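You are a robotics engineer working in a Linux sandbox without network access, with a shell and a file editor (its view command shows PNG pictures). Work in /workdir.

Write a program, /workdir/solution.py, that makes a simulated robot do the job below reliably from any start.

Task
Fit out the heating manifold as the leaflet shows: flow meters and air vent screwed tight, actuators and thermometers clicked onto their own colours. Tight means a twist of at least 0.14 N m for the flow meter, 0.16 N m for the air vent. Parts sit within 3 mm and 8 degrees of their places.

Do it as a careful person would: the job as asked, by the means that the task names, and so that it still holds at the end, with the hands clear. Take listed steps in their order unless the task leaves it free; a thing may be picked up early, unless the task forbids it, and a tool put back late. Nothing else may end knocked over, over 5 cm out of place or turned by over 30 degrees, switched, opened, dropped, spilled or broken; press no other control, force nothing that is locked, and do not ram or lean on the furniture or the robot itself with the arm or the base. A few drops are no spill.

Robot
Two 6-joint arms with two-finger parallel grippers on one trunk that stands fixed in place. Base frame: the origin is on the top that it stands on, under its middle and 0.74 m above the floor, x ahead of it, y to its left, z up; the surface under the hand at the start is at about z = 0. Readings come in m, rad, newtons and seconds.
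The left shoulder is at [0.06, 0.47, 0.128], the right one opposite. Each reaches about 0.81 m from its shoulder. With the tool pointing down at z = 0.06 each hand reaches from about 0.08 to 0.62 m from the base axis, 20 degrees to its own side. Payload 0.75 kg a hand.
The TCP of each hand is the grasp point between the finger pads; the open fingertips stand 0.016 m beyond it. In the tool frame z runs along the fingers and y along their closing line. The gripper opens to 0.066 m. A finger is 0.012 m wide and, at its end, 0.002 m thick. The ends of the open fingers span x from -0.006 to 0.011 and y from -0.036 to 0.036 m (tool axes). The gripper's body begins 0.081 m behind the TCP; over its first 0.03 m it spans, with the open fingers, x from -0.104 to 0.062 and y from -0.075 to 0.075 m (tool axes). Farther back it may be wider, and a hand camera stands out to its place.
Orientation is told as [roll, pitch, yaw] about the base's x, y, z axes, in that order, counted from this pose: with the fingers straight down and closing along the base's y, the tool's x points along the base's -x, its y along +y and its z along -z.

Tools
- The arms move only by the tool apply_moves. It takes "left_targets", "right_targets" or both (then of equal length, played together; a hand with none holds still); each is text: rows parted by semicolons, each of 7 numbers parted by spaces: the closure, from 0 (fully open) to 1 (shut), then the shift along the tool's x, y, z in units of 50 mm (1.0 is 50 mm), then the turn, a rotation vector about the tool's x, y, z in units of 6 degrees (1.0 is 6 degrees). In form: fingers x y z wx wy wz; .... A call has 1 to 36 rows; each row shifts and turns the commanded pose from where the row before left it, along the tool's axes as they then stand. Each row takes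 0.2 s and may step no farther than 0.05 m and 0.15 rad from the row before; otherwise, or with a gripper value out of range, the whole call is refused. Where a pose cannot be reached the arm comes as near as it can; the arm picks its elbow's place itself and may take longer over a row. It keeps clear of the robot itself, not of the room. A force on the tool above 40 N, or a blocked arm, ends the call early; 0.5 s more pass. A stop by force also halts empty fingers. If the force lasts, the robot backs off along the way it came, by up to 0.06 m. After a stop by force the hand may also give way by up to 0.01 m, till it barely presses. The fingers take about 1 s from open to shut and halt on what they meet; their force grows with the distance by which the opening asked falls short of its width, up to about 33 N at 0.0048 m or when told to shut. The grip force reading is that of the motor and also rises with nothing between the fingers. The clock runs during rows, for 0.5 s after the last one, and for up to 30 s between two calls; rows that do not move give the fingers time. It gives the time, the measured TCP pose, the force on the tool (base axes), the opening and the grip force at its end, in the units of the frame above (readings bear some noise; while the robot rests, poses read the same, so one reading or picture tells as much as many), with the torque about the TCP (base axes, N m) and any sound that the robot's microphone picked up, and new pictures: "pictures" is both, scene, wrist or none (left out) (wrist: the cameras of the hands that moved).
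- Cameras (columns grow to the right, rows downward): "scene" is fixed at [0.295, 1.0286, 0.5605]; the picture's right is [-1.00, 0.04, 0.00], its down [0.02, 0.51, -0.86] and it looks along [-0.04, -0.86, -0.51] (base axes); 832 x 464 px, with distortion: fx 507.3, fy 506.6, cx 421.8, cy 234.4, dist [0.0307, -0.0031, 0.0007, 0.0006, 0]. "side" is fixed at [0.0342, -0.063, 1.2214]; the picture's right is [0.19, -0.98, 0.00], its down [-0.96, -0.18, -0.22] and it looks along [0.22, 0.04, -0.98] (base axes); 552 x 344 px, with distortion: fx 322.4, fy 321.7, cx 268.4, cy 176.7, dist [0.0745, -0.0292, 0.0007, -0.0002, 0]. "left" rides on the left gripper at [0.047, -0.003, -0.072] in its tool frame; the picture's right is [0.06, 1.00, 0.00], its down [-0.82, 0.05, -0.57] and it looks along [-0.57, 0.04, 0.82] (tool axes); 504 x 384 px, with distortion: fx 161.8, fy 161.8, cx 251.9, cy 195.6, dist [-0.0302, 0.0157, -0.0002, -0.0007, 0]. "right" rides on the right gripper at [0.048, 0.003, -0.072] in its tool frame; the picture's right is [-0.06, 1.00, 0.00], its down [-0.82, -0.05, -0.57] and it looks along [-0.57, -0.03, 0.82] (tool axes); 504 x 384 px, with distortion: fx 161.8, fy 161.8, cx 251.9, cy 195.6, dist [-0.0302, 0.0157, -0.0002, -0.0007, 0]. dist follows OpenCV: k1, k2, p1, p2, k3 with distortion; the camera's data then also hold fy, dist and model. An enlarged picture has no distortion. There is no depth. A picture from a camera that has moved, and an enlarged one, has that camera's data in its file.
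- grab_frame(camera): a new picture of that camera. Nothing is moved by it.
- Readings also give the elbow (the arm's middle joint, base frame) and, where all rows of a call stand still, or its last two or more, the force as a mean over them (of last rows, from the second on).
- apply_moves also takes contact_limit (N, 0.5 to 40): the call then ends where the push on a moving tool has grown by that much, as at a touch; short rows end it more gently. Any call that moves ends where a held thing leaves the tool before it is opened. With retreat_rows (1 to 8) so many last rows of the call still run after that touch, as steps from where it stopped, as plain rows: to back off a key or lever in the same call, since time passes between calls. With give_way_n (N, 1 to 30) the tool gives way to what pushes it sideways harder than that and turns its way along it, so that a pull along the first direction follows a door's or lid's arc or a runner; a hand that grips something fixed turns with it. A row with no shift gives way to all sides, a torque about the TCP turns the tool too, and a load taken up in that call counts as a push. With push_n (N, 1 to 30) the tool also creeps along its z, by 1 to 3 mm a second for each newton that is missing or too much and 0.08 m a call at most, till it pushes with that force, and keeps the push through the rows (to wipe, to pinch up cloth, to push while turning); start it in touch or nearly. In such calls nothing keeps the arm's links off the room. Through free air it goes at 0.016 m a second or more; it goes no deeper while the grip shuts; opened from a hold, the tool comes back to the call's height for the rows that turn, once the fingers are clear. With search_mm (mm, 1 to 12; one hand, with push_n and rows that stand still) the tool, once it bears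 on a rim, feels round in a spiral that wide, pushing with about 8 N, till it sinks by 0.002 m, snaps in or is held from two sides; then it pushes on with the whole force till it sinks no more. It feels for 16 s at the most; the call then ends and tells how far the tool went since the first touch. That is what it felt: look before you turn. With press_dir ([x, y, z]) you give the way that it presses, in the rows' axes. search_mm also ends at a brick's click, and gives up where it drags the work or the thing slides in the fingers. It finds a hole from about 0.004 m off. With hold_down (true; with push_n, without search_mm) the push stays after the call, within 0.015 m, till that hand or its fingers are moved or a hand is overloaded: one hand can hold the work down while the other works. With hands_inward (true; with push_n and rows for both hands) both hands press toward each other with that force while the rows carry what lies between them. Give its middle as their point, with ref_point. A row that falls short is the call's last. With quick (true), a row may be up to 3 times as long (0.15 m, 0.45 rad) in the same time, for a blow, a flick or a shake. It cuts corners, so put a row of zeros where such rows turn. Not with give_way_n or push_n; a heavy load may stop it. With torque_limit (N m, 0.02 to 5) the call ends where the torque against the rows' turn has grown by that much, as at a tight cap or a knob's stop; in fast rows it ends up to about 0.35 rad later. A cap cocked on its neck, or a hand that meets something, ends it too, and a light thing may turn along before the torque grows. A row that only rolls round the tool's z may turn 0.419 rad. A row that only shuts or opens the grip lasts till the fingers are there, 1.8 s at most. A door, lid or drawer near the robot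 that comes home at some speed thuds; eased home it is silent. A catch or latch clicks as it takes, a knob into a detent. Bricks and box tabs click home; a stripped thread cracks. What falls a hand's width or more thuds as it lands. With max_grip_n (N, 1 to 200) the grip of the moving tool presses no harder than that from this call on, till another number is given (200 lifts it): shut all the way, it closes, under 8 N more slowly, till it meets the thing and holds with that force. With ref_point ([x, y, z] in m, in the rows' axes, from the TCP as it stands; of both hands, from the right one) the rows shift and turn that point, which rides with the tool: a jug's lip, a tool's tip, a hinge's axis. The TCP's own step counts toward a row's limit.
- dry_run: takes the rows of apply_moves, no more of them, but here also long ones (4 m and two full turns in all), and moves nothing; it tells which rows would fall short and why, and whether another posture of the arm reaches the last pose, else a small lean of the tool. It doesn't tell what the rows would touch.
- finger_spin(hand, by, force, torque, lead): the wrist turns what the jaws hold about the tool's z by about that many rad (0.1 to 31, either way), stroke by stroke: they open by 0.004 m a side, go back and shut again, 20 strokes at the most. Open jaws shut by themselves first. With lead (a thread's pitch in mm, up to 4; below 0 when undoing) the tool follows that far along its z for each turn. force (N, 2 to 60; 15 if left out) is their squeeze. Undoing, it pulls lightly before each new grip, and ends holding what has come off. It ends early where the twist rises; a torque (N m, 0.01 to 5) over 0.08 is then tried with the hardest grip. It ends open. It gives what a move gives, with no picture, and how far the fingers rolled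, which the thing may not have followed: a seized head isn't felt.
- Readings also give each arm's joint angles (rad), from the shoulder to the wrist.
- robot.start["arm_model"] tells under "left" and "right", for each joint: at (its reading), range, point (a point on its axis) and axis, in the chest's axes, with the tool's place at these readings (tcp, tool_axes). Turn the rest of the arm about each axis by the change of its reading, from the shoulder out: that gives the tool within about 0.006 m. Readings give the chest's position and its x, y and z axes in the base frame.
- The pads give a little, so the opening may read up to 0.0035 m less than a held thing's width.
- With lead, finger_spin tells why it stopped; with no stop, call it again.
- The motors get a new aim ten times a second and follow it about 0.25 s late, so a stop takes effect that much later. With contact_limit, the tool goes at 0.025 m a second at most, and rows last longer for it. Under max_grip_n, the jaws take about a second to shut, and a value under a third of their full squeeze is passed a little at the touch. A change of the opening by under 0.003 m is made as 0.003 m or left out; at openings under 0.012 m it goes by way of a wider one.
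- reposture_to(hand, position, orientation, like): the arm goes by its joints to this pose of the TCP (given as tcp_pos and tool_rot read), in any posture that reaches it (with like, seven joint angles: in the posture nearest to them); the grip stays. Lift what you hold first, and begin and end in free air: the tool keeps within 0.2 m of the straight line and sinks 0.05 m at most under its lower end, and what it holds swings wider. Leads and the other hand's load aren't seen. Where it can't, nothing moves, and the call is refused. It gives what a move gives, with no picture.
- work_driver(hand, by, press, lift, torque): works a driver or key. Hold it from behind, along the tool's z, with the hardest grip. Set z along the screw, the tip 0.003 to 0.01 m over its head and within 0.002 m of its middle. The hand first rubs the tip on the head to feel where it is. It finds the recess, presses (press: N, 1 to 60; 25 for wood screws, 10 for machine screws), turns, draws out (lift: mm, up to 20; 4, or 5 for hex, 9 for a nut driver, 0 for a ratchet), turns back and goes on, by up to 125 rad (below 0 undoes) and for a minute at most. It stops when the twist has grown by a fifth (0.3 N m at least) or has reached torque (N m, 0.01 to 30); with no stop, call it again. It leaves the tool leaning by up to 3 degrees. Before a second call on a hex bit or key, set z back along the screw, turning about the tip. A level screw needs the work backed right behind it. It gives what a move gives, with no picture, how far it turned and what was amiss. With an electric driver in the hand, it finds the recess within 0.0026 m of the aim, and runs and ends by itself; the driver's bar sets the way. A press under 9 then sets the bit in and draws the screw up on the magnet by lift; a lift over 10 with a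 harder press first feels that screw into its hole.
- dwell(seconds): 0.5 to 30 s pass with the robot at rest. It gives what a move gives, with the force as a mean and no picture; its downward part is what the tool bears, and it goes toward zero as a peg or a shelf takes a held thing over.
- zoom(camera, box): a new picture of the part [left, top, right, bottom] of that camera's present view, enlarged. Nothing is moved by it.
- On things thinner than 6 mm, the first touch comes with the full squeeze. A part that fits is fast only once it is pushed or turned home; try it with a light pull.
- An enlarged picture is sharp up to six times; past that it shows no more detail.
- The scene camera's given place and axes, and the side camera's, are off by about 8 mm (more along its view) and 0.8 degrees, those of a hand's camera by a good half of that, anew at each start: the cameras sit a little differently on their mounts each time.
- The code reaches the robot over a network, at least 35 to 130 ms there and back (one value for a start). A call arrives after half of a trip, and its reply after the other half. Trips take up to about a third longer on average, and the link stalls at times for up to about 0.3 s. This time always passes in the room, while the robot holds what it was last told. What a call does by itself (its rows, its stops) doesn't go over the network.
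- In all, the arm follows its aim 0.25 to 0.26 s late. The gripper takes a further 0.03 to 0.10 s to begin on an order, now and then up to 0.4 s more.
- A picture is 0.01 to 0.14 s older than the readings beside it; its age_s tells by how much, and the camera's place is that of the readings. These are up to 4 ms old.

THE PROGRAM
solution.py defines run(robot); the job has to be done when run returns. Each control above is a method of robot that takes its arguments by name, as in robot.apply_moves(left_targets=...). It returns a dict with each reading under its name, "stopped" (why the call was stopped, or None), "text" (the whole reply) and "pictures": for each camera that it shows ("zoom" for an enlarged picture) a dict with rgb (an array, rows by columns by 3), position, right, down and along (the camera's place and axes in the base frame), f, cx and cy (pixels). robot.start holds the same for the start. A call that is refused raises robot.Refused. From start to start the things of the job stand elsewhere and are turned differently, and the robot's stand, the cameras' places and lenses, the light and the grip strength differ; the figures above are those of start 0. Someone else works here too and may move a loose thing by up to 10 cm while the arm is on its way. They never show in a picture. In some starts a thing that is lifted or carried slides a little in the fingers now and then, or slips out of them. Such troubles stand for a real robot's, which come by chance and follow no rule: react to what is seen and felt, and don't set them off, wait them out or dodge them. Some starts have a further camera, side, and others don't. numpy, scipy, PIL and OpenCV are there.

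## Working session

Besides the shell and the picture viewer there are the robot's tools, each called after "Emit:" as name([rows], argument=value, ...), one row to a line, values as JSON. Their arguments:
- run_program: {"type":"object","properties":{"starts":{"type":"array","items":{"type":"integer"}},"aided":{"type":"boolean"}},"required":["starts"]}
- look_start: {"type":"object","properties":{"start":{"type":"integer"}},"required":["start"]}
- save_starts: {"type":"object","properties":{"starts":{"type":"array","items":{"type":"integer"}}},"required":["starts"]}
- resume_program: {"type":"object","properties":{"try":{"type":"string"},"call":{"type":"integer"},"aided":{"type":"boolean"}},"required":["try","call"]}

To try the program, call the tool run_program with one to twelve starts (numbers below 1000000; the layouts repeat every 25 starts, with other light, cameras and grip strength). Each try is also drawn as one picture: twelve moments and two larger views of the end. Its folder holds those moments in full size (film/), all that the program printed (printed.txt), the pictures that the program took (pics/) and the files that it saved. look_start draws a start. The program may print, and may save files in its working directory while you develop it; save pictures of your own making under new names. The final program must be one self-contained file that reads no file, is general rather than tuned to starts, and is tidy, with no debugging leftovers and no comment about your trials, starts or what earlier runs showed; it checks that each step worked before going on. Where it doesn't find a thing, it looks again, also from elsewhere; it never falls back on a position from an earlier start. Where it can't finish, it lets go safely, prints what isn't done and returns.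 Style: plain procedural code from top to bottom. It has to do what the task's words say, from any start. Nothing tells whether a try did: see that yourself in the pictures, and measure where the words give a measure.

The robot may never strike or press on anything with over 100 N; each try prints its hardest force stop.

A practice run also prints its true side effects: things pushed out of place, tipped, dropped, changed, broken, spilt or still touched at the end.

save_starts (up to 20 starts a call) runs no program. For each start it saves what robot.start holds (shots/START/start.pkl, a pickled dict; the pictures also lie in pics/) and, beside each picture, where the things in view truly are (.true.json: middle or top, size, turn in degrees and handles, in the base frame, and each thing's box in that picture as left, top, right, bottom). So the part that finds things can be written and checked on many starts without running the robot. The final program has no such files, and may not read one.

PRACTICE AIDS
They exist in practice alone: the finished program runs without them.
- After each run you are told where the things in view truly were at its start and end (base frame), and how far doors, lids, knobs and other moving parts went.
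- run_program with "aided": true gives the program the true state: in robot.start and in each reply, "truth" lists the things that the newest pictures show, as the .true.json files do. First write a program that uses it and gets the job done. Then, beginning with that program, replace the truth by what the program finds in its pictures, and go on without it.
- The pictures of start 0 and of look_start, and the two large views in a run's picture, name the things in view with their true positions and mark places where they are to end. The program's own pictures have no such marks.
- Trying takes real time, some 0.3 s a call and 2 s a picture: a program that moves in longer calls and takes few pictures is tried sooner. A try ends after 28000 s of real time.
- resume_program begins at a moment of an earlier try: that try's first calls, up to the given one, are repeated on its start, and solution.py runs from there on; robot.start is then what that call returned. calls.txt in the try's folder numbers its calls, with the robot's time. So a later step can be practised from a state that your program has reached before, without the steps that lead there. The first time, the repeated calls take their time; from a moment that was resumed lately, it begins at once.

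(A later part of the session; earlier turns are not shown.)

```bash
cd /workdir; cat src/a_head.py src/h_handle.py src/j_job.py
```

```text
"""Fits out the heating manifold as its leaflet shows.

Each arm first calibrates itself on the manifold's ports with its hand camera. The loose parts are found by their
colours and measured by fitting their outlines. Every part is then picked, measured in the fingers, set on its
place, screwed tight or clicked home, and checked. Lengths are in metres unless a table says millimetres.
"""
import cv2
import numpy as np
from scipy.ndimage import grey_dilation
from scipy.optimize import least_squares, linear_sum_assignment
from scipy.spatial.transform import Rotation

# ---------------------------------------------------------------- the robot

SHOULDERS = {"left": np.array([.06, .47, .128]), "right": np.array([.06, -.47, .128])}
UPPER_ARM, UPPER_BEND, FOREARM, HAND_LENGTH = .30585, .19595, .3, .1997
JOINT_LOW = np.array([-2.3, -1.7, .15, -2.4, .25, -2.95])
JOINT_HIGH = np.array([2.3, 1.2, 2.95, 2.4, 2.14, 2.95])
JOINT_PLAY = np.array([2.5, 12.5, 5.5, 1.5, 2, 1]) / 1000
JOINT_STIFFNESS = np.array([75, 350, 270, 55, 100, 40])
LEFT_SIGNS = np.array([-1, 1, 1, -1, 1, -1])
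PARKED = np.array([0, -.5, 1.65, 0, 1.9, 0])
FULL_GAP = .066
FINGERTIP = np.array([0, 0, .0155])
# Expected errors: joint readings (6), camera place and turn on the hand (3 + 3), arm base place and turn (3 + 3).
ERROR_SPREAD = np.array([30, 15, 15, 60, 40, 70, 5, 5, 7, 8, 8, 8, 2, 2, 2, 7, 7, 1]) / 1000
# Cross-sections of a finger in tool axes, mm: z, x from, x to, inner and outer y counted from the opening.
FINGER = np.array([[15.5, -2.5, 8, 0, 1.5], [0, -9.5, 10.5, 1.5, 9], [-35, -25.5, 18, 5, 24], [-52, -33, 27, 7, 26.5],
                   [-72, -26, 21, 8, 26]]) / 1000
# Balls round the gripper's body and its two camera stalks in tool axes, mm: x, y, z, radius.
HAND_BALLS = np.array([[x, y, -95, 22] for x in (-14, 8) for y in (-56, -28, 0, 28, 56)]
                      + [[50, 0, -83, 16], [30, 0, -100, 17], [-50, 0, -115, 20], [0, 0, -140, 42], [0, 0, -190, 42]]
                      + [[-85, y, z, 21] for y in (-12, 12) for z in (-102, -120)]) / 1000

# ---------------------------------------------------------------- the things

ACTUATOR_COLOURS = ("blue", "green", "yellow", "orange")
PORT_LEVEL = .092


def actuator_profile(colour):
    return [(15.8, 0, "white"), (19.55, 0, "white"), (19.55, 36.9, colour), (19.55, 45, "white"), (19.55, 47.8, "white"),
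            (15.4, 51.9, "white"), (11.6, 51.9, colour), (11.6, 54.7, colour), (0, 54.7, ""), (0, 30, "grey"), (15.8, 30, "grey")]


def thermometer_profile(colour):
    return [(0, 0, "steel"), (3.3, 0, "steel"), (4.25, 1.45, "steel"), (4.25, 14.1, colour), (17.5, 14.1, colour),
            (18.35, 14.95, colour), (18.35, 27.1, colour), (16.7, 28.3, colour), (15.5, 28.3, "white"), (0, 28.3, "")]


def boss_profile(inner, outer, colour):
    return [(inner, -16, ""), (outer, -16, colour), (outer, 0, colour), (inner, 0, "brass")]


# Every thing is a solid of revolution, mm: radius, height, and the look of the face that starts at this corner.
PROFILES = {
    "flow meter": [(0, 0, "brass"), (5.7, 0, "brass"), (6.95, 1.85, "brass"), (6.95, 9.05, "black"), (7.25, 9.25, "black"),
                   (7.25, 10.9, "black"), (6.9, 11.1, "brass"), (6.9, 13, "brass"), (11.5, 13, "brass"),
                   (12.7, 14.2, "brass"), (12.7, 25.9, "brass"), (11.5, 27.05, "brass"), (7, 27.05, "glass"),
                   (7, 66, "glass"), (4.9, 69.2, "glass"), (0, 69.2, "")],
    "collar": [(8, 0, "red"), (13.3, 0, "red"), (14.1, .8, "red"), (14.1, 12.35, "red"), (13.3, 13.15, "red"),
               (8, 13.15, "red"), (7.6, 12.75, "red"), (7.6, .4, "red")],
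    "air vent": [(0, 0, "brass"), (3.7, 0, "brass"), (4.9, 1.85, "brass"), (4.9, 13, "brass"), (8.95, 13, "brass"),
                 (8.95, 17, "brass"), (14.95, 21.05, "brass"), (14.95, 54, "brass"), (16, 54, "brass"), (16, 59.65, "brass"),
                 (4.8, 59.65, "black"), (4.8, 67.4, "black"), (4.1, 68.1, "black"), (0, 68.1, "")],
    "valve insert": [(0, 0, "brass"), (5.85, 0, "brass"), (7, 1.8, "brass"), (7, 3.85, "black"), (7.25, 4.05, "black"),
                     (7.25, 5.75, "black"), (7, 5.95, "brass"), (7, 8.85, "black"), (7.25, 9.05, "black"),
                     (7.25, 10.7, "black"), (7, 10.9, "brass"), (7, 13.35, "steel"), (9.3, 13.35, "steel"),
                     (9.3, 25.3, "grey"), (8.55, 26.05, "grey"), (1.85, 26.05, "steel"), (1.85, 31.7, "steel"), (0, 31.7, "")],
    **{f"{colour} actuator": actuator_profile(colour) for colour in ACTUATOR_COLOURS},
    **{f"{colour} thermometer": thermometer_profile(colour) for colour in ("red", "blue")},
    "meter port": boss_profile(7.3, 13, "brass"),
    "vent port": boss_profile(5.3, 11, "brass"),
    **{f"{colour} port": boss_profile(4.9, 11, colour) for colour in ("red", "blue")},
    "seat": [(7.3, -16, ""), (17, -16, "ring"), (17, -13.3, "ring"), (14, -13.3, "brass"), (14, 0, "brass"), (7.3, 0, "brass")],
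}
PROFILES["collared meter"] = (PROFILES["flow meter"][:12] + [(r, z + 27.1, "red") for r, z, _ in PROFILES["collar"][1:6]]
                              + [(7, 40.25, "glass")] + PROFILES["flow meter"][13:])
# Thin dark lines round a part, mm: radius, height.
LINES = {**{name: [(6.9, height) for height in (43.4, 49.4, 55.4, 61.4)] for name in ("flow meter", "collared meter")},
         **{f"{colour} actuator": [(19.6, 32.7)] for colour in ACTUATOR_COLOURS}}
# The tops of the ports from the manifold's middle, mm.
PORTS = ([("meter port", 55, y) for y in (82.5, 27.5, -27.5, -82.5)] + [("seat", -55, y) for y in (82.5, 27.5, -27.5, -82.5)]
         + [("vent port", 55, -140.5), ("red port", 55, 137.5), ("blue port", -55, 137.5)])
# The two wooden racks beside the manifold, mm: where to look for them from its middle, their half sizes, their holes.
RACKS = [((0, 330), (60, 109), [(-28, y) for y in (81, 27, -27, -81)] + [(32, y) for y in (66, 0, -66)]),
         ((-40, -335), (21, 109), [(0, y) for y in (81, 27, -27, -81)])]
RACK_HEIGHT = .021
# How the axis of a loose part may lean from upright, degrees.
RESTS = {"meter": (98, 70), "collar": (0, 90), "vent": (88,), "insert": (0, 78), "actuator": (90, 0, 180), "thermometer": (0, 25, 45, 180)}
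# Where the fingers may hold a part, mm: width, height, and how good that is.
HOLDS = {"meter": [(25, 20.6, 0), (14, 40, -.5), (14, 50, -.7)], "collar": [(28, 7, 0), (28, 9.5, -.2)],
         "vent": [(30, 32, 0), (30, 42, 0)], "insert": [(19, 20, 0), (19, 23, -.2)],
         "actuator": [(39, 22, 0), (39, 34, 0)], "thermometer": [(36.6, 21, 0), (36.6, 24, -.2)]}
# For each kind of part: the level of its foot over the port's top when it is home; how far above home it is clear of its
# place, meets it, and has surely entered; and the fingertips' height on it and their opening when they work it from above.
MOUNTS = {"meter": dict(level=-.0125, clear=.0125, meets=.0125, entered=.009, touch=.0165, gap=.033),
          "collar": dict(level=.0146, clear=.0422, meets=.0422, entered=.037, touch=.0131, gap=.019),
          "vent": dict(level=-.0125, clear=.0125, meets=.0125, entered=.009, touch=.032, gap=.041),
          "insert": dict(level=-.0133, clear=.0133, meets=.0133, entered=.0108, touch=.026, gap=.01),
          "actuator": dict(level=-.0116, clear=.03, meets=.0116, entered=.0075, touch=.0547, gap=.008),
          "thermometer": dict(level=-.0131, clear=.0131, meets=.0131, entered=.0095, touch=.0283, gap=.008)}
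THREAD_PITCH = .0015
TIGHT = {"meter": .14, "vent": .16}
SCREWED, CLICKED, PLUGS = ("meter", "vent"), ("actuator", "thermometer"), ("meter", "vent", "insert", "thermometer")
# The leaflet's steps: which part goes on which port. The actuators' seats are read from the coloured rings.
STEPS = ([("flow meter", port) for port in range(4)] + [("collar", port) for port in range(4)] + [("air vent", 8)]
         + [("valve insert", port) for port in range(4, 8)] + [("actuator", port) for port in range(4, 8)]
         + [("red thermometer", 9), ("blue thermometer", 10)])
KIT = [name for name, _ in STEPS if name != "actuator"] + [f"{colour} actuator" for colour in ACTUATOR_COLOURS]
# Colours relative to the table's wood: log red/green, log green/blue, log green, and the spread of each.
TONES = {
    "wood": [(0, 0, 0, .03, .04, .1), (.07, .08, -.27, .04, .05, .15), (.14, .15, -.7, .06, .08, .3), (-.05, -.08, .16, .03, .04, .08)],
    "brass": [(.15, .58, -.46, .12, .2, .35), (-.04, .25, .1, .08, .17, .22)],
    "white": [(-.16, -.28, .3, .045, .06, .17), (-.1, -.2, 0, .05, .06, .22)],
    "grey": [(-.14, -.26, .05, .045, .06, .3), (-.09, -.18, -.4, .05, .06, .35)],
    "glass": [(-.1, -.17, -.1, .055, .07, .22), (0, -.11, -.41, .1, .08, .22)],
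    "black": [(.25, .3, -1.45, .15, .22, .4), (0, 0, -1.3, .1, .17, .45)],
    "red": [(1, 0, -1.6, .27, .2, .5), (.72, -.16, -.8, .22, .11, .3), (.4, -.2, -.4, .15, .08, .25)],
    "blue": [(-.55, -.72, -.56, .14, .1, .35), (-.28, -.5, -.4, .12, .1, .4)],
    "green": [(-.67, .2, -.28, .17, .13, .35), (-.4, 0, -.15, .14, .11, .3)],
    "yellow": [(.02, .66, -.15, .07, .22, .25), (-.08, .4, .2, .05, .22, .15)],
    "orange": [(.4, .46, -.48, .09, .16, .25), (.22, .2, -.13, .09, .2, .2)],
}

# ---------------------------------------------------------------- picking and laying down

def settle(arm, held, goal, aside, above, tries):
    """Brings the foot of what the tool holds to the goal, correcting for what the joints' friction leaves.

    It tries again while the foot is farther aside or above than this, or too low.
    """
    p, R = pose_for(held, goal, tool_pose(arm)[1])
    for _ in range(tries):
        reply = slide(arm, p, R, rest=1, pace=.5)
        miss = miss_of(arm, held, goal)
        note("  settle", miss * 1000)  #dbg
        if reply["stopped"]:
            raise Trouble(f"the hand was stopped: {reply['stopped']}")
        if norm(miss[:2]) < aside and -max(.001, above / 2) < miss[2] < above:
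            return
    if tries > 1 and norm(miss) > .008:
        arm["shunned"].append(joints_for(arm, p, R))
        raise Trouble("the hand does not get to its place")


def miss_of(arm, held, goal):
    return moved(held, *tool_pose(arm))["foot"] - goal["foot"]


def push_in(arm, held, goal, depth, stride, forces, limit=36):
    """Pushes what the tool holds down toward the goal till it is this near or clicks.

    The next of the forces, each a push and a sideways shake, is only used while it sticks, and only
    if the force reading is going to stay under the limit.
    """
    R, slack, level = tool_pose(arm)[1], arm["aim"] - arm["q"], 0
    slack[1] = JOINT_PLAY[1]
    slack = np.clip(slack, -JOINT_PLAY, JOINT_PLAY)
    miss = miss_of(arm, held, goal)
    while miss[2] > depth and level < len(forces):
        q = joints_for(arm, *pose_for(held, raised(goal, max(miss[2] - stride, 0)), R)) + slack
        if np.isnan(q).any():
            raise Trouble("the place is out of reach")
        force, shake = forces[level]
        angles = np.arange(6) * 2.6 + level
        sideways = np.column_stack([np.cos(angles), np.sin(angles), 0 * angles])[:6 * (shake > 0)] * shake
        reply = press(arm, q, held["foot"], np.vstack([sideways, np.zeros(3)]) - UP * force)
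        before, miss = miss, miss_of(arm, held, goal)
        note("  push", force, shake, st(arm, goal, held))  #dbg
        level += before[2] - miss[2] < .0015
        coming = reply[arm["side"] + "_contact_force"][2] + forces[min(level, len(forces) - 1)][0] - force
        if reply["stopped"] or clicked(reply) or coming > limit:
            break
    return miss


def pick(job, arm, part, grasp, q):
    """Looks at the part once more from just above, grips it and lifts it."""
    planned, (p, R) = dict(part), tool_pose(arm, q)
    take_turn(job, arm)
    arm["closure"] = closure_for(grasp["width"] + SPARE_GAP)
    job["scene"] = middle(part)
    travel(job, arm, joints_for(arm, p + UP * PICK_RISE, R))
    failures = part.get("failures", 0)
    part.update(trust=0, failures=failures + 1)
    if "port" in part:
        inspect(job, arm, part)
    else:
        note_parts(job, look(arm, middle(part), .075), middle(part), .12, part)
        if part["trust"] < .8 - .1 * failures:
            raise Trouble("the part is not seen where it was")
    if norm(middle(part) - middle(planned)) > .008 or angle_between(part["axis"], planned["axis"]) > .2:
        part["failures"] = failures
        raise Trouble("the part has moved")
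    settle(arm, grasp, raised(part, .022), .002, .01, 1)
    settle(arm, grasp, part, .0015, .002, 3)
    set_fingers(arm, 0)
    held = seen_from(part, *tool_pose(arm))
    note("  gripped", arm["gap"] * 1000, arm["reply"][arm["side"] + "_gripper_force"], held["foot"] * 1000, held["axis"], grasp["foot"] * 1000)  #dbg
    arm["held"] = dict(solid(part["name"], held["foot"] * [1, 0, 1], unit(held["axis"] * [1, 0, 1])), width=grasp["width"])
    forget(job, part)
    if not has_grip(arm):
        arm["shunned"].append(q)
    check_grip(arm)
    slide(arm, p + UP * PICK_RISE, R, pace=.5, rest=1)
    check_grip(arm)


def has_grip(arm):
    return -.005 < arm["gap"] - arm["held"]["width"] < .004


def check_grip(arm):
    if not has_grip(arm):
        raise Trouble("the part is not in the fingers as it should be")


def as_grasp(held):
    axis = unit(held["axis"] * [1, 0, 1])
    return dict(held, R=np.column_stack([np.cross([0, 1, 0], axis), [0, 1, 0], axis]))


def measure_held(arm, view):
    """Finds how the part lies in the fingers, searching wider if it has slid or swung."""
    p, R = tool_pose(arm)
    pad, expected = p + R @ [.002, 0, .006], moved(arm["held"], p, R)
    best = dict(things=[expected], merit=-1, roughly=0)
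    for slips, swings in [([0], [0]), ([-.006, .006], [0]), (np.arange(-3, 4) * .004, np.arange(-4, 5) * .2),
                          ([-.006, -.003, .003, .006], [-.1, 0, .1])]:
        held = best["things"][0] if len(swings) == 3 else expected
        for slip, swing in zip(*grid(slips, swings)):
            spin = turn(R[:, 1] * swing)
            found = dict(things=[moved(held, pad - spin @ (pad - held["axis"] * slip), spin)])
            for reach in (.002, .0007):
                found = fit(view, found["things"], pad, [.003, .001, .003, .03, .1, .03], reach, axes=R, rounds=5)
            change = .3 * angle_between(found["things"][0]["axis"], expected["axis"]) + 5 * norm(middle(found["things"][0]) - middle(expected))
            best = max(best, dict(found, merit=found["quality"] - change), key=lambda found: found["merit"])
        if best["merit"] > .62:
            break
    held = seen_from(best["things"][0], p, R)
    note("  held", best["quality"], best["roughly"], best.get("points"), (held["foot"] - arm["held"]["foot"]) * 1000, np.degrees(np.cross(arm["held"]["axis"], held["axis"])))  #dbg
    if best["roughly"] > .5:
        arm["held"] = held
    return best["roughly"] > .5


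def hover(job, arm, place, q, rise):
    """Carries the part to just over a place and measures it there. Returns the picture of both.

    If the part has shifted in the fingers, the hand's way of holding it there is chosen anew.
    """
    for _ in range(3):
        goal = joints_for(arm, *pose_for(arm["held"], raised(place, rise), tool_pose(arm, q)[1]))
        travel(job, arm, goal)
        check_grip(arm)
        before = arm["held"]
        view = look(arm, np.vstack([hull_of(moved(before, *tool_pose(arm))), hull_of(raised(place, rise / 4))]), .012)
        if not measure_held(arm, view):
            raise Trouble("the part is not seen in the fingers")
        if norm(arm["held"]["foot"] - before["foot"]) < .004 and angle_between(arm["held"]["axis"], before["axis"]) < .1:
            return view
        scores, joints = ways_to_hold(arm, place, rise, bodies_round(job, place), [as_grasp(arm["held"])])
        if scores[0] < 0:
            break
        q = joints[0]
    raise Trouble("the part has shifted too far in the fingers")


def let_go(job, arm, part, rise):
    """Opens the fingers, notes the part as left there, and lifts the hand off it."""
    ease(arm)
    p, R = tool_pose(arm)
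    set_fingers(arm, arm["held"]["width"] + SPARE_GAP)
    arm["held"] = None
    job["parts"] += [part] if part else []
    slide(arm, p + UP * rise, R, pace=.4, rest=0)


def lay_down(job, arm, place, q):
    """Sets the held part on the table."""
    hover(job, arm, place, q, .035)
    settle(arm, arm["held"], raised(place, .005), .002, .004, 2)
    push_in(arm, arm["held"], raised(place, -.003), .0005, .002, [(2, 0)])
    let_go(job, arm, dict(place, detail=0), PICK_RISE)


def put_back(job, arm):
    """Sets the held part on a free spot of the table as it happens to be held, and lets go of it."""
    held = moved(arm["held"], *tool_pose(arm))
    for lean in np.radians([*RESTS[kind_of(held)], 0, 45]):
        for place in staging_places(job, held, arm, arm, lean):
            scores, joints = ways_to_hold(arm, place, .04, obstacles(job), [as_grasp(arm["held"])])
            if scores[0] > 0:
                travel(job, arm, joints_for(arm, *pose_for(arm["held"], raised(place, .04), tool_pose(arm, joints[0])[1])))
                push_in(arm, arm["held"], raised(place, -.02), .0005, .005, [(2, 0)])
                job["scene"] = middle(place)
                return let_go(job, arm, None, PICK_RISE)
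    raise Trouble("no place to put the part back")


# ---------------------------------------------------------------- recovering

def back_off(job, arm):
    """Takes the hand up and away from the work, and empties it."""
    if arm["pressing"]:
        ease(arm)
    if arm["held"] and arm["gap"] < .006:
        job["scene"], arm["held"] = tool_pose(arm)[0], None
    if not arm["held"] and arm["closure"] == 1:
        set_fingers(arm, arm["gap"] + .01)
    p = tool_pose(arm)[0]
    follow(arm, [risen(arm, arm["q"], min(p[2] + rise, .19)) for rise in (.015, .03, .06, .1)], pace=.5)
    if arm["held"]:
        put_back(job, arm)


def find_manifold_again(job):
    """Finds the manifold from above by its ports and all that is on them."""
    tried = []
    for arm in job["arms"] * 2:
        centre, R = job["manifold"]
        view = view_from_above(job, arm, centre, .24, .22, tried)
        if not view:
            continue
        starts = [(centre + [x, y, 0], R) for x, y in zip(*grid(*[np.arange(-2, 3) * .01] * 2))]
        starts += [pose_of(ports) for ports in guess_ports(job, view, centre, .11, turn_of(R)[2] + np.radians(np.arange(-21, 22, 3)))]
        fits = []
        for spot, axes in starts:
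            motion = np.concatenate([(spot - centre) * [1, 1, 0], turn_of(axes @ R.T) * UP])
            things = [moved(seen_from(thing, centre, R), centre + motion[:3], turn(motion[3:]) @ R) for thing in fixtures(job)]
            found = fit(view, things, centre + motion[:3], [.008, .008, .001, .004, .004, .06], .005, rounds=7)
            fits.append((found["quality"], motion + found["motion"]))
        quality, motion = max(fits, key=lambda entry: entry[0])
        note("manifold again", quality, motion * 1000)  #dbg
        if quality > .5:
            job["manifold moved"] = False
            return move_manifold(job, centre, motion)
    raise Trouble("the manifold is not found again")


def check_port(job, name, port):
    """Looks whether a part of this name stands on the port, and notes what is so."""
    part, tried = placed(job, name, port) or home_of(job, name, port), []
    forget(job, part)
    job["parts"].append(part)
    for _ in range(2):
        arm = nearer_arm(job, part["foot"])
        view = view_from_above(job, arm, middle(part), .14, .06, tried)
        try:
            if view and inspect(job, arm, part, view) and colour_match(job, view, part)[0] > .2:
                return
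        except Trouble:
            pass
    forget(job, part)


def recover(job, name, port):
    """After a mishap, frees the hands and finds out where everything is."""
    for arm in job["arms"]:
        if arm["side"] == job["busy"]:
            back_off(job, arm)
    job["surveyed"] = not missing(job)
    if job["manifold moved"]:
        find_manifold_again(job)
    if placed(job, name, port) or (name in missing(job) and norm((job["scene"] - home_of(job, name, port)["foot"])[:2]) < .04):
        check_port(job, name, port)
    job["surveyed"] = not missing(job)
    survey(job, job["scene"] * [1, 1, 0])
    job["surveyed"] = True


# ---------------------------------------------------------------- the job

def prepare(job):
    """Calibrates both arms and finds everything on the table."""
    for arm in job["arms"]:
        calibrate_on_manifold(job, arm)
    note(job["manifold"][0] * 1000, "rings", job["rings"].ravel())  #dbg
    find_leaflet(job)
    for rack in RACKS:
        find_rack(job, *rack)
    survey(job)
    job["surveyed"] = True


def steps_of(job):
    """The leaflet's steps, with each actuator on the seat whose ring has its colour."""
    colours = linear_sum_assignment(-job["rings"])[1]
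    return [(f"{ACTUATOR_COLOURS[colours[port - 4]]} actuator" if name == "actuator" else name, port) for name, port in STEPS]


def look_again(job, part):
    """Takes a fresh look from above at a part that no grasp suits, and at what lies round it."""
    part["hemmed in"] = part.get("hemmed in", 0) + 1
    view = view_from_above(job, nearer_arm(job, middle(part)), middle(part), .2, .12, part.setdefault("looks", []))
    if view:
        note_parts(job, view, middle(part), .15, part)


def advance(job, name, port):
    """Does the next thing that this step needs. A part that stands crooked on its port is lifted off and set on anew."""
    part = placed(job, name, port)
    if part and not part["crooked"]:
        return screw_tight(job, part) if kind_of(part) in SCREWED else press_home(job, part)
    parts, home = [part] if part else loose_parts(job, name), home_of(job, name, port)
    if not parts:
        raise Trouble(f"no {name} is found")
    plan = plan_carry(job, parts, home)
    if not plan:
        for part in parts:
            look_again(job, part)
        raise Trouble(f"no grasp brings the {name} to its place")
    arm, part, place, grasp, q_pick, q_place = plan
    pick(job, arm, part, grasp, q_pick)
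    if place is home:
        mount(job, arm, name, port, q_place)
    else:
        lay_down(job, arm, place, q_place)


def is_done(job, name, port):
    return bool(placed(job, name, port)) and placed(job, name, port)["fast"]


def do_step(job, name, port):
    """Works on one step till it is done, recovering from what goes wrong."""
    mishap = None
    for _ in range(24):
        if is_done(job, name, port):
            return
        note("=====", name, port, "t", max(arm["reply"]["time_s"] for arm in job["arms"]), mishap or ""); save_job(job, str(_D["n"]))  #dbg
        try:
            if mishap:
                recover(job, name, port)
                mishap = None
            else:
                advance(job, name, port)
        except (Trouble, job["arms"][0]["robot"].Refused) as trouble:
            mishap = trouble
    if not is_done(job, name, port):
        raise Trouble(f"the {name} could not be fitted: {mishap or 'it does not sit fast'}")


def finish(job):
    """Empties the hands and parks both arms."""
    for arm in job["arms"]:
        try:
            if abs(arm["q"] - PARKED).max() > .1:
                back_off(job, arm)
                travel(job, arm, PARKED)
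        except (Trouble, arm["robot"].Refused) as trouble:
            print(f"The {arm['side']} arm could not be parked: {trouble}.")


def run(robot):
    job = {"arms": [make_arm(robot, side) for side in SHOULDERS], "busy": None, "manifold": None, "manifold moved": False,
           "rings": np.zeros((4, 4)), "parts": [], "racks": [], "surveyed": False, "scene": np.array([.3, 0, 0]),
           "wood": np.array([.23, .38, 5.1]), "leaflet": leaflet_body(np.array([.42, 0, 0]), 0, .45)}
    try:
        prepare(job)
        for name, port in steps_of(job):
            do_step(job, name, port)
    except (Trouble, robot.Refused) as trouble:
        print(f"Stopped: {trouble}.")
    finish(job)
    undone = [name for name, port in steps_of(job) if not is_done(job, name, port)]
    print("Not done: " + ", ".join(undone) + "." if undone else "The manifold is fitted out.")
```

```bash
cd /workdir; cat src/f_find.py src/g_plan.py
```

```text
# ---------------------------------------------------------------- finding the leaflet and the loose parts

SEARCH_LEVEL = .015
SEARCH_SPOTS = np.column_stack(grid(np.arange(0, .7, .02), np.arange(-.76, .7, .02), [SEARCH_LEVEL]))


def find_leaflet(job):
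    """Finds the leaflet's foot as the near edge of a wide white patch behind the manifold."""
    centre, white, tried = job["manifold"][0] * [1, 1, 0] + [.24, 0, 0], 0, []
    x, y = np.meshgrid(np.arange(-60, 61) * CELL, np.arange(-140, 141) * CELL)
    headings = np.radians(np.arange(-18, 19, 1.5))
    for count, arm in enumerate(job["arms"][::-1] * 3):
        view = view_from_above(job, arm, centre + SHOULDERS[arm["side"]] * [0, .3, 0] - [.03, 0, 0], .33, .3, tried)
        if not view:
            continue
        plan = plan_view(job, view, centre, .46, 0)
        white = white + np.maximum(plan["maps"]["white"], plan["maps"]["grey"])
        scores = []
        for heading in headings:
            behind, along = x * np.cos(heading) + y * np.sin(heading), abs(y * np.cos(heading) - x * np.sin(heading))
            edge = np.where((behind > 0) & (along < .215), 1, -1) * (abs(behind) < .025) * (along < .25)
            scores.append(cv2.matchTemplate(np.clip(white, -1, 1), np.float32(edge / abs(edge).sum()), cv2.TM_CCORR))
        k, row, column = np.unravel_index(np.argmax(scores), np.shape(scores))
        note("leaflet", scores[k][row, column], np.degrees(headings[k]), (plan["corner"] + np.add([column, row], [60, 140]) * CELL) * 1000)  #dbg
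        if count and scores[k][row, column] > .7:
            job["leaflet"] = leaflet_body(np.append(plan["corner"] + np.add([column, row], [60, 140]) * CELL, 0), headings[k], .225)
            return
    raise Trouble("the leaflet is not found")


def match_holes(dark, holes):
    """Where these holes best fit a map of dark spots: the mean and the least darkness, the map's cell, and the heading."""
    margin, options = 48, []
    span = len(dark) - 2 * margin
    for heading in np.radians(np.arange(-24, 25, 1.5)):
        cells = np.round(np.array(holes) / 1000 @ about(2, heading)[:2, :2].T / CELL).astype(int) + margin
        layers = np.array([dark[row:row + span, column:column + span] for column, row in cells])
        row, column = np.unravel_index(layers.sum(0).argmax(), (span, span))
        options.append((layers[:, row, column].mean(), layers[:, row, column].min(), (column + margin, row + margin), heading))
    return max(options)


def find_rack(job, place, half, holes):
    """Finds a wooden rack beside the manifold by its holes."""
    centre, dark, tried = job["manifold"][0] * [1, 1, 0] + [*np.divide(place, 1000), RACK_HEIGHT], 0, []
    off = np.hypot(*np.mgrid[-6:7, -6:7]) * CELL
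    for count in range(4):
        view = view_from_above(job, nearer_arm(job, centre), centre, .26, .17, tried)
        if not view:
            continue
        plan = plan_view(job, without_fixtures(job, view), centre, .2, RACK_HEIGHT)
        around = cv2.erode(plan["light"], np.uint8(abs(off - .011) < .001))
        dark = np.maximum(dark, cv2.GaussianBlur(np.clip(around - plan["light"], 0, 1), (0, 0), 1.5))
        mean, least, cell, heading = match_holes(dark, holes)
        note("rack", mean, least, (plan["corner"] + np.multiply(cell, CELL) - centre[:2]) * 1000, np.degrees(heading))  #dbg
        if least > .15 or (count == 3 and mean > .2):
            body = box([*(plan["corner"] + np.multiply(cell, CELL)), 0], [*np.divide(half, 1000), RACK_HEIGHT], about(2, heading))
            return job["racks"].append(dict(body, slack=.001))


def without_fixtures(job, view):
    """The view with all that is tall and in its place masked out."""
    masked = view["masked"].copy()
    hulls = [hull_of(part) for part in job["parts"] if "port" in part]
    for body in fixed_bodies(job):
        half = body["half"]
        if len(half) == 3:
            corners = np.column_stack(grid(*[[-1, 1]] * 3)) * half
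        else:
            angle, end = grid(np.arange(12) * np.pi / 6, [-1, 1])
            corners = np.column_stack([half[0] * np.cos(angle), half[0] * np.sin(angle), half[1] * end])
        hulls.append(np.maximum(body["centre"] + corners @ body["R"].T, [-9, -9, 0]))
    for hull in hulls:
        if ((hull - view["p"]) @ view["R"][:, 2]).max() > .02:
            paint_hull(view, masked, hull, 1)
    return dict(view, masked=masked)


def looks_of(shape, R):
    """How the points of the skin look in these axes. Steel mirrors the table unless it faces upward."""
    _, normals, _, looks = shape["skin"]
    return np.where((looks == "steel") & (normals @ R[2] > .4), "grey", looks)


def stamp(plan, part, half):
    """For each look of the part, how much it would cover of the plan's cells round the part's middle."""
    shape, R = SHAPES[part["name"]], frame_of(part["axis"])
    (points, normals, areas, _), looks = shape["skin"], looks_of(shape, R)
    eye = (plan["eye"] - part["foot"]) @ R
    facing = (normals * unit(eye - points)).sum(1)
    seen = (facing > 0) & (looks != "steel")
    seen[seen] = ~hidden(shape, points[seen], eye)
    points, looks = part["foot"] + points[seen] @ R.T, looks[seen]
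    rays = unit(plan["eye"] - points)
    flat = points - rays * ((points[:, 2] - plan["level"]) / rays[:, 2])[:, None]
    columns, rows = np.clip(np.round((flat - middle(part))[:, :2] / CELL).astype(int) + half, 0, 2 * half).T
    cells, weights, size = rows * (2 * half + 1) + columns, (facing * areas)[seen] / rays[:, 2] / CELL ** 2, 2 * half + 1
    return {look: np.float32(np.bincount(cells[looks == look], weights[looks == look], size * size)).reshape(size, size)
            for look in set(looks)}


def guesses_at(job, plan, row, column, names):
    """The parts, each at its best resting pose, whose colours would best explain the plan round this cell."""
    half, reach = 24, 14
    windows = {look: np.pad(cells, half + reach)[row:row + 2 * (half + reach) + 1, column:column + 2 * (half + reach) + 1]
               for look, cells in plan["maps"].items()}
    spot, guesses = np.append(plan["corner"] + np.array([column, row]) * CELL, 0), []
    levels = [0] + [RACK_HEIGHT] * any(distance_to(rack, spot) < .005 for rack in job["racks"])
    for name in names:
        if (windows.get(name.split()[0], windows["brass"] * 0 + 1) > 0).sum() < 12:
            continue
        for lean, level in zip(*grid(RESTS[name.split()[-1]], levels)):
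            best = -np.inf, None
            for heading in np.arange(20) * np.pi / 10 if lean % 180 else [0]:
                part = raised(resting(name, np.radians(lean), heading, spot), level)
                cells = stamp(plan, part, half)
                score = sum(cv2.matchTemplate(windows[look], weights, cv2.TM_CCORR) for look, weights in cells.items())
                covered = cv2.GaussianBlur(sum(cells.values()), (0, 0), 1.2)[half + reach:half - reach - 1:-1, half + reach:half - reach - 1:-1]
                score = np.where(covered > .3, score, -np.inf)
                shift = np.subtract(np.unravel_index(score.argmax(), score.shape)[::-1], reach) * CELL
                if score.max() > best[0]:
                    best = score.max(), dict(part, foot=part["foot"] + [*shift, 0])
            guesses.append(best)
    most = max([score for score, _ in guesses] + [20])
    return [part for score, part in sorted(guesses, key=lambda guess: -guess[0])[:5] if score > .7 * most]


def colour_match(job, view, part):
    """From -1 to 1, how well the picture's colours suit the part, its own colour, and wood round it."""
    shape, R = SHAPES[part["name"]], frame_of(part["axis"])
    (points, normals, areas, _), looks = shape["skin"], looks_of(shape, R)
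    eye = (view["p"] - part["foot"]) @ R
    weights = np.maximum((normals * unit(eye - points)).sum(1), 0) * areas * ~hidden(shape, points, eye) * (looks != "steel")
    pixels = project(view, part["foot"] + points @ R.T)
    rim = cv2.convexHull(np.float32(pixels))[:, 0]
    rim = np.linspace(rim, np.roll(rim, 1, 0), 4).reshape(-1, 2)
    rim = rim + unit(rim - pixels.mean(0)) * .006 * view["f"] / norm(middle(part) - view["p"])
    pixels, looks, weights = np.vstack([pixels, rim])[None], np.append(looks, ["wood"] * len(rim)), np.append(weights, [1e-5] * len(rim))
    weights *= (sample(view["masked"], pixels)[0] == 0) & (pixels[0] > 0).all(1) & (pixels[0] < view["rgb"].shape[1::-1]).all(1)
    suits = sum(np.where(looks == look, values, 0) for look, values in likeness(sample(tones_of(job, view), pixels)[0]).items())
    return [(suits * weights)[some].sum() / (weights[some].sum() + 1e-5) for some in (looks != "wood", looks == part["name"].split()[0], looks == "wood")]


def measure_loose(job, view, part, slack):
    """The part as this picture shows it near its supposed pose, with the trust that it deserves."""
    others = [other for other in job["parts"] if norm(middle(other) - middle(part)) > .022]
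    for reach, spread in ((slack, [slack, slack, .001, .06, .06, .2]), (.0015, [.002, .002, .0015, .06, .06, .1])):
        found = fit(view, [part], middle(part), spread, reach, others, rounds=6)
        part = found["things"][0]
    whole, own, around = colour_match(job, view, part)
    trust = found["quality"] + .6 * whole + .5 * min(own, 0) + .3 * min(around, 0) - 8 / (found["points"] + 8)
    part = dict(part, info=(found["quality"], found["points"], whole, own, around))  #dbg
    return dict(part, trust=trust, detail=view["f"] / norm(middle(part) - view["p"]))


def best_of(job, view, guesses, slack):
    """The guess that the picture bears out best. A middling one is tried again a little along its axis."""
    found = [measure_loose(job, view, guess, slack) for guess in guesses]
    for part in sorted(found, key=lambda part: -part["trust"])[:2]:
        if part["trust"] > .4 and max(other["trust"] for other in found) < 1.05 and abs(part["axis"][2]) < .7:
            found += [measure_loose(job, view, dict(part, foot=part["foot"] + part["axis"] * [shift, shift, 0]), .002) for shift in (-.006, .006)]
    return max(found, key=lambda part: part["trust"], default=dict(trust=-1))


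def well_seen(view, points):
    """Which of these points on the table the view shows steeply and finely enough, and with room round them."""
    ring = np.array([[0, 0, 0], [.025, 0, 0], [-.025, 0, 0], [0, .025, 0], [0, -.025, 0]])
    pixels = project(view, points[:, None] + ring)
    clear = (sample(view["masked"], pixels) == 0) & (pixels > 0).all(-1) & (pixels < view["rgb"].shape[1::-1]).all(-1)
    return clear.all(1) & (unit(view["p"] - points)[:, 2] > .68) & ((points - view["p"]) @ view["R"][:, 2] / view["f"] < .0014)


def note_parts(job, view, centre, half, aim=None):
    """Brings the list of loose parts up to date with what the view shows round the centre."""
    view = without_fixtures(job, view)
    plan = plan_view(job, view, centre, half, SEARCH_LEVEL)
    for part in [part for part in job["parts"] if "port" not in part and in_sight(view, part)]:
        found = best_of(job, view, [part], .004)
        column, row = np.round((middle(part)[:2] - plan["corner"]) / CELL).astype(int)
        if found["trust"] < 1 and (part is aim or well_seen(view, middle(part)[None])[0]) and 0 <= min(row, column) <= max(row, column) < len(plan["seen"]):
            found = best_of(job, view, [found] + guesses_at(job, plan, row, column, [part["name"]]), .003)
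        note("again", part["name"], found["trust"], np.array(found["info"]), (middle(found) - middle(part)) * 1000)  #dbg
        if found["trust"] > .65 and (part is aim or found["detail"] > .8 * part["detail"] or well_seen(view, middle(part)[None])[0]):
            part.update(found)
        elif found["trust"] < .45 and (part is aim or well_seen(view, middle(part)[None])[0]):
            forget(job, part)
    lure = np.maximum(np.max([cells for look, cells in plan["maps"].items() if look not in ("black", "glass", "wood")], 0), 0)
    table = cv2.morphologyEx(np.uint8(plan["maps"]["wood"] > .3), cv2.MORPH_OPEN, np.ones((7, 7), np.uint8))
    table = cv2.morphologyEx(table, cv2.MORPH_CLOSE, cv2.getStructuringElement(cv2.MORPH_ELLIPSE, (45, 45)))
    lure = cv2.GaussianBlur(lure * table, (0, 0), 2)
    spots = np.dstack([*np.meshgrid(*(plan["corner"][:, None] + np.arange(len(lure)) * CELL)), np.full(lure.shape, SEARCH_LEVEL)])
    for _ in range(20):
        taken = cv2.dilate(np.uint8(depth_map(dict(view, masked=0 * view["masked"]), job["parts"]) < 9), np.ones((9, 9), np.uint8))
        lure *= sample(taken, project(view, spots)) == 0
        row, column = np.unravel_index(lure.argmax(), lure.shape)
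        if lure[row, column] < .45:
            break
        cv2.circle(lure, (int(column), int(row)), 8, 0, -1)
        names = [name for name in dict.fromkeys(KIT) if sum(part["name"] == name and "port" in part for part in job["parts"]) < KIT.count(name)]
        found = best_of(job, view, guesses_at(job, plan, row, column, names), .003)
        if "name" in found: note("found", found["name"], found["trust"], np.array(found["info"]), middle(found) * 1000, found["axis"])  #dbg
        if found["trust"] > .65:
            for rival in [part for part in job["parts"] if "port" not in part and norm(middle(part) - middle(found)) < .022]:
                forget(job, rival)
            job["parts"].append(found)
    show(view, job["parts"], "parts")  #dbg
    return view


def forget(job, part):
    job["parts"] = [other for other in job["parts"] if other is not part]


def loose_parts(job, name):
    return [part for part in job["parts"] if part["name"] == name and "port" not in part]


def missing(job):
    return [name for name in dict.fromkeys(KIT) if sum(part["name"] == name for part in job["parts"]) < KIT.count(name)]


def survey(job, centre=None):
    """Looks over the table, from round the centre outward, till all parts of the kit are known."""
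    tried = []
    for room in (.035, .012):
        unseen = np.min([distance_to(body, SEARCH_SPOTS) for body in fixed_bodies(job)], 0) > room
        unseen &= np.min([norm(SEARCH_SPOTS - shoulder) for shoulder in SHOULDERS.values()], 0) < .74
        while unseen.sum() > 3:
            if not missing(job):
                return
            spots = SEARCH_SPOTS[unseen]
            crowd = np.exp(-(norm(spots[:, None] - spots) / .12) ** 2).sum(1)
            if centre is None:
                target = spots[(np.minimum(crowd, 70) * np.where(spots[:, 1] * SHOULDERS[job["busy"]][1] > 0, 1, .15)).argmax()]
            else:
                target = spots[(np.minimum(crowd, 20) / (.1 + norm(spots - centre))).argmax()]
            view = view_from_above(job, nearer_arm(job, target), target, .3, .23, tried)
            unseen &= norm(SEARCH_SPOTS - target) > .035
            if view:
                unseen &= ~well_seen(note_parts(job, view, target, .3), SEARCH_SPOTS)


# ---------------------------------------------------------------- choosing grasps

PICK_RISE = .055
SPARE_GAP = .014


def make_grasps(name):
    """The ways in which the part can lie between the fingers, each as the part in tool axes."""
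    grasps = []
    for width, height, merit in HOLDS[name.split()[-1]]:
        width, height = width / 1000, height / 1000
        fingers = finger_points(width, np.linspace(.0155, -.05, 14)).reshape(-1, 3)
        for depth, angle in zip(*grid([.011, .005, -.001], np.radians(np.arange(-142.5, 143, 7.5)))):
            axis = np.array([np.sin(angle), 0, -np.cos(angle)])
            grasp = solid(name, [.002, 0, depth] - axis * height, axis)
            wider = [body for body in drums_of([grasp]) if body["half"][0] > width / 2 + .002]
            if name == "valve insert":
                wider.append(drum(grasp["foot"], axis, .014, -.003, .01))
            if all(distance_to(body, fingers).min() > .002 for body in wider):
                grasps.append(dict(grasp, width=width, R=np.column_stack([np.cross([0, 1, 0], axis), [0, 1, 0], axis]),
                                   merit=merit - 30 * max(depth - .005, 0) - .25 * min(abs(angle), 1.6)))
    return grasps


GRASPS = {name: make_grasps(name) for name in KIT}


def pose_for(held, goal, R):
    """The tool's pose, with axes near R, that brings what it holds to the goal."""
    axis = R @ held["axis"]
    R = turn(unit(np.cross(axis, goal["axis"])) * angle_between(axis, goal["axis"])) @ R
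    return goal["foot"] - R @ held["foot"], R


def ways_to_hold(arm, part, rise, bodies, grasps, wanted=None):
    """For each grasp the best joint readings to hold the part as it lies, with room above; scores from 0 to 2, or below 0."""
    index, azimuth = grid(np.arange(len(grasps)) if wanted is None else np.flatnonzero(wanted), np.arange(24) * np.pi / 12)
    R = frame_of(part["axis"]) @ about(2, azimuth) @ back(np.array([grasp["R"] for grasp in grasps]))[index]
    index, R = index[R[:, 2, 2] < -.4], R[R[:, 2, 2] < -.4]
    p = part["foot"] - apply(R, np.array([grasp["foot"] for grasp in grasps])[index])
    q = np.array([joints_for(arm, p + UP * rise * share, R) for share in (0, .4, 1)])
    margin = joint_margin(q).min(0)
    room = np.where(margin > .02, .02, -1)
    widths = np.array([grasp["width"] for grasp in grasps])[index]
    for width in set(widths):
        for level in q:
            some = (widths == width) & (room > .004)
            if some.any():
                room[some] = np.minimum(room[some], clearance(arm, level[some], hand_balls(width + SPARE_GAP), bodies, .02))
    scores = np.where(room > .004, np.sqrt(np.clip((room - .004) / .012, 0, 1)) + np.sqrt(np.clip(margin / .25, 0, 1)), -1)
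    for shunned in arm["shunned"]:
        scores = np.where(scores > 0, scores * (1 - .8 * np.exp(-(norm(q[0] - shunned) / .4) ** 2)), -1)
    best, joints = np.full(len(grasps), -1.), np.zeros((len(grasps), 6))
    for k in np.argsort(scores - .04 * abs(np.nan_to_num(q[0][:, [3, 5]])).sum(1)):
        if scores[k] > 0:
            best[index[k]], joints[index[k]] = scores[k], q[0, k]
    return best, joints


def ways_to_pick(job, arm, part, wanted=None, but=None):
    """As ways_to_hold, for a pick. The more often a part was found hemmed in, the closer the fingers may come to other things."""
    slack = min(.003 * part.get("hemmed in", 0), .009)
    bodies = [dict(body, slack=body.get("slack", 0) + slack) for body in obstacles(job, [but or part])]
    return ways_to_hold(arm, part, PICK_RISE, bodies, GRASPS[part["name"]], wanted)


def bodies_round(job, goal):
    """The obstacles near a place on the manifold. The fingers may come close to what the part is set on."""
    return [dict(body, slack=.004 * (norm((body["centre"] - goal["foot"])[:2]) < .006)) for body in obstacles(job)]


def ways_to_mount(job, arm, goal, grasps, wanted=None):
    return ways_to_hold(arm, goal, MOUNTS[kind_of(goal)]["clear"] + .02, bodies_round(job, goal), grasps, wanted)


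def best_pair(name, first, second):
    """The best grasp that suits two places: its score, the grasp, and the joint readings at both."""
    worth = np.minimum(first[0], second[0]) + .3 * (first[0] + second[0]) + [grasp["merit"] for grasp in GRASPS[name]]
    k = np.where((first[0] > 0) & (second[0] > 0), worth, -9).argmax()
    return (worth[k] if min(first[0][k], second[0][k]) > 0 else -9), GRASPS[name][k], first[1][k], second[1][k]


def staging_places(job, part, giver, taker, lean):
    """Free places on the table where the part could be laid down between two grasps, the likeliest first."""
    spots = SEARCH_SPOTS[(SEARCH_SPOTS[:, 0] > .07) & (abs(SEARCH_SPOTS[:, 1]) < .5)]
    room = np.min([distance_to(body, spots) for body in obstacles(job, [part])], 0) - SHAPES[part["name"]]["high"] / 2
    reach = np.max([abs(norm(spots - SHOULDERS[arm["side"]]) - .38) for arm in (giver, taker)], 0)
    worth = np.where(room > .02, np.minimum(room, .06) - .5 * reach - .03 * norm(spots - middle(part)), -9)
    for _ in range(5):
        spot = spots[worth.argmax()]
        if worth.max() < -8:
            return
        worth[norm(spots - spot) < .06] = -9
        homeward = SHOULDERS[taker["side"]] - spot
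        for swing in (0, .6, -.6, 1.2, -1.2) if lean else (0,):
            yield resting(part["name"], lean, np.arctan2(homeward[1], homeward[0]) + swing, spot)


def plan_carry(job, parts, goal):
    """Chooses one of the parts, an arm and a grasp to bring it to the goal, or else to a better place on the table."""
    name, plans = goal["name"], []
    mounts = [ways_to_mount(job, arm, goal, GRASPS[name]) for arm in job["arms"]]
    picks = [(part, arm, mount, ways_to_pick(job, arm, part)) for part in parts for arm, mount in zip(job["arms"], mounts)]
    for part, arm, mount, pick in picks:
        worth, *way = best_pair(name, pick, mount)
        plans.append((worth - .4 * part.get("failures", 0), arm, part, goal, *way))
    note("plan", name, np.array([plan[0] for plan in plans]), "mount", np.array([m[0].max() for m in mounts]), "pick", np.array([p[3][0].max() for p in picks]))  #dbg
    for part, giver, _, pick in sorted(picks, key=lambda entry: -entry[3][0].max())[:3]:
        for taker, mount in sorted(zip(job["arms"], mounts), key=lambda entry: -entry[1][0].max()):
            for place in staging_places(job, part, giver, taker, np.radians(RESTS[kind_of(part)][0])) if min(pick[0].max(), mount[0].max()) > 0 else ():
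                if max(plan[0] for plan in plans) > 1.3:
                    break
                worth, *way = best_pair(name, pick, ways_to_pick(job, giver, place, pick[0] > 0, part))
                if worth > 0:
                    onward = best_pair(name, ways_to_pick(job, taker, place, mount[0] > 0, part), mount)[0]
                    plans.append((min(worth + .5, onward) - .7, giver, part, place, *way))
    worth, *plan = max(plans, key=lambda plan: plan[0])
    if worth < -5:
        return None
    note("   ->", worth, plan[0]["side"], middle(plan[1]) * 1000, "staging" if plan[2] is not goal else "direct", plan[3]["width"], plan[3]["foot"] * 1000, np.degrees(np.arctan2(plan[3]["axis"][0], -plan[3]["axis"][2])))  #dbg
    return plan
```

```bash
cd /workdir; cat lg rx; grep -n "=====" runs/032_start10/printed.txt | tail -28 | head -8; X="settle|push" ./lg 032_start10 408 432 220
```

```text
#!/bin/sh
# lg RUN [from call] [to call] [width]
d=$(ls -d /workdir/runs/$1* | tail -1)
awk -v a=${2:-0} -v b=${3:-99999} '{ if (match($0,/^\[[0-9]+\]/)) n=substr($0,2,RLENGTH-2)+0; if (n>=a && n<=b) print }' $d/out.txt | grep -v -E "${X:-saved|settle}" | sed -E 's/ sd \[.*//; s/; the commanded pose.*//; s/  +/ /g; s/\[ /[/g' | cut -c1-${4:-150}
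#!/bin/sh
# runs a script inside the replay namespace
PYTHONPATH=/workdir/dev:$PYTHONPATH exec python3 -c "
import sys
exec(open('/workdir/dev/rp.py').read())
sys.argv=sys.argv[1:]
exec(compile(open(sys.argv[0]).read(),sys.argv[0],'exec'))" "$@"
[408] above 1.8,-0.5,44.9 t0.4 Fz6
[418] home 0.605 564 0.688 [-1.29 -0.61 0. 1.33 3.17 -12.72]
[418] inspect collar 0.726 153 [-0.21 0.04 0.62] [0.38 -0.83] 0.763
[418] ===== air vent 8 t 779.800 
[418] saved 418
[418] plan air vent [1.75 -9. ] mount [2. 2.] pick [1.92 -1. ]
[418] -> 1.754 left [463.9 172.52 14.81] direct 0.030 [-34.37 0. 32. ] 60.000
[421] again green actuator -1.000 [0. 0. 0. 0. 0.] [0. 0. 0.]
[421] again air vent -1.000 [0. 0. 0. 0. 0.] [0. 0. 0.]
[421] ===== air vent 8 t 791.500 the part is not seen where it was
[421] saved 421
[424] again blue actuator 1.114 [0.73 80. 0.79 0.84 0.65] [-0.76 -2.72 0.92]
[424] again valve insert 0.914 [0.65 47. 0.68 0. 0.75] [-0.87 -1.72 0.08]
[424] again red thermometer 0.801 [0.65 21. 0.85 0.7 -0.29] [-0.67 0.39 0.09]
[424] again blue thermometer -1.000 [0. 0. 0. 0. 0.] [0. 0. 0.]
[424] found air vent 1.101 [0.75 70. 0.75 0. 0.67] [464.43 172.49 15.27] [1. 0.03 0. ]
[424] ===== air vent 8 t 801.000 
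[424] saved 424
[424] plan air vent [1.81 -9. ] mount [2. 2.] pick [1.95 -1. ]
[424] -> 1.814 left [464.43 172.49 15.27] direct 0.030 [-34.37 0. 32. ] 60.000
[426] again green actuator -1.000 [0. 0. 0. 0. 0.] [0. 0. 0.]
[426] again air vent -1.000 [0. 0. 0. 0. 0.] [0. 0. 0.]
[426] ===== air vent 8 t 809.700 the part is not seen where it was
[426] saved 426
[429] again blue actuator 1.111 [0.73 80. 0.78 0.84 0.63] [0.59 -0.83 -0.82]
[429] again valve insert 0.904 [0.65 47. 0.67 0. 0.76] [0.6 0.27 -0.1 ]
[429] again red thermometer 0.653 [0.51 19. 0.91 0.83 -0.36] [0.24 0.26 0.02]
[429] again blue thermometer -1.000 [0. 0. 0. 0. 0.] [0. 0. 0.]
[429] found air vent 1.052 [0.7 70. 0.76 0. 0.65] [464.74 172.57 15.17] [1. 0.03 0.01]
[429] ===== air vent 8 t 819.500 
[429] saved 429
[429] plan air vent [1.81 -9. ] mount [2. 2.] pick [1.93 -1. ]
[429] -> 1.811 left [464.74 172.57 15.17] direct 0.030 [-34.37 0. 32. ] 60.000
[431] again green actuator -1.000 [0. 0. 0. 0. 0.] [0. 0. 0.]
[431] again air vent -1.000 [0. 0. 0. 0. 0.] [0. 0. 0.]
[431] ===== air vent 8 t 828.200 the part is not seen where it was
[431] saved 431
```

```bash
cd /workdir; X="settle|push" ./lg 032_start4 668 686 220; ls runs/032_start4 runs/032_start4/pics | head -30
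```

```text
[669] > apply_moves {} heard: snap
[673] home 0.555 510 0.586 [0.8 1.08 -0.06 1.05 1.1 -9.12]
[673] inspect blue actuator 0.775 307 [0.27 -0.22 0.07] [-0.72 -0.02] 0.788
[673] ===== green actuator 5 t 1286.000 
[673] saved 673
[673] plan green actuator [-9. 1.88] mount [2. 2.] pick [1.49 1.95]
[673] -> 1.878 right [473.72 -54.85 22.52] direct 0.039 [-17.05 0. 22. ] 60.000
[675] again green actuator -1.000 [0. 0. 0. 0. 0.] [0. 0. 0.]
[675] again blue thermometer -1.000 [0. 0. 0. 0. 0.] [0. 0. 0.]
[675] ===== green actuator 5 t 1301.200 the part is not seen where it was
[675] saved 675
[678] found green actuator 1.336 [0.84 118. 0.94 0.85 0.23] [473.82 -54.42 20.46] [0.87 -0.49 -0.01]
[678] ===== green actuator 5 t 1306.700 
[678] saved 678
[678] plan green actuator [-9. 1.84] mount [2. 2.] pick [1.26 1.85]
[678] -> 1.836 right [473.82 -54.42 20.46] direct 0.039 [-17.05 0. 22. ] 60.000
[680] again blue thermometer -1.000 [0. 0. 0. 0. 0.] [0. 0. 0.]
[680] again green actuator -1.000 [0. 0. 0. 0. 0.] [0. 0. 0.]
[680] ===== green actuator 5 t 1313.100 the part is not seen where it was
[680] saved 680
[683] found green actuator 1.328 [0.83 118. 0.94 0.85 0.27] [473.63 -54.76 20.66] [0.86 -0.5 -0.01]
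[683] ===== green actuator 5 t 1318.700 
[683] saved 683
[683] plan green actuator [-9. 1.86] mount [2. 2.] pick [1.29 1.86]
[683] -> 1.860 right [473.63 -54.76 20.66] direct 0.039 [-17.05 0. 22. ] 60.000
[685] again blue thermometer -1.000 [0. 0. 0. 0. 0.] [0. 0. 0.]
[685] again green actuator -1.000 [0. 0. 0. 0. 0.] [0. 0. 0.]
[685] ===== green actuator 5 t 1325.100 the part is not seen where it was
[685] saved 685
runs/032_start4:
calls.pkl
calls.txt
dbg
film
film.png
job_111.pkl
job_146.pkl
job_165.pkl
job_197.pkl
job_212.pkl
job_219.pkl
job_223.pkl
job_244.pkl
job_279.pkl
job_283.pkl
job_284.pkl
job_299.pkl
job_317.pkl
job_353.pkl
job_378.pkl
job_401.pkl
job_425.pkl
job_447.pkl
job_463.pkl
job_486.pkl
job_518.pkl
job_545.pkl
job_570.pkl
job_574.pkl
```

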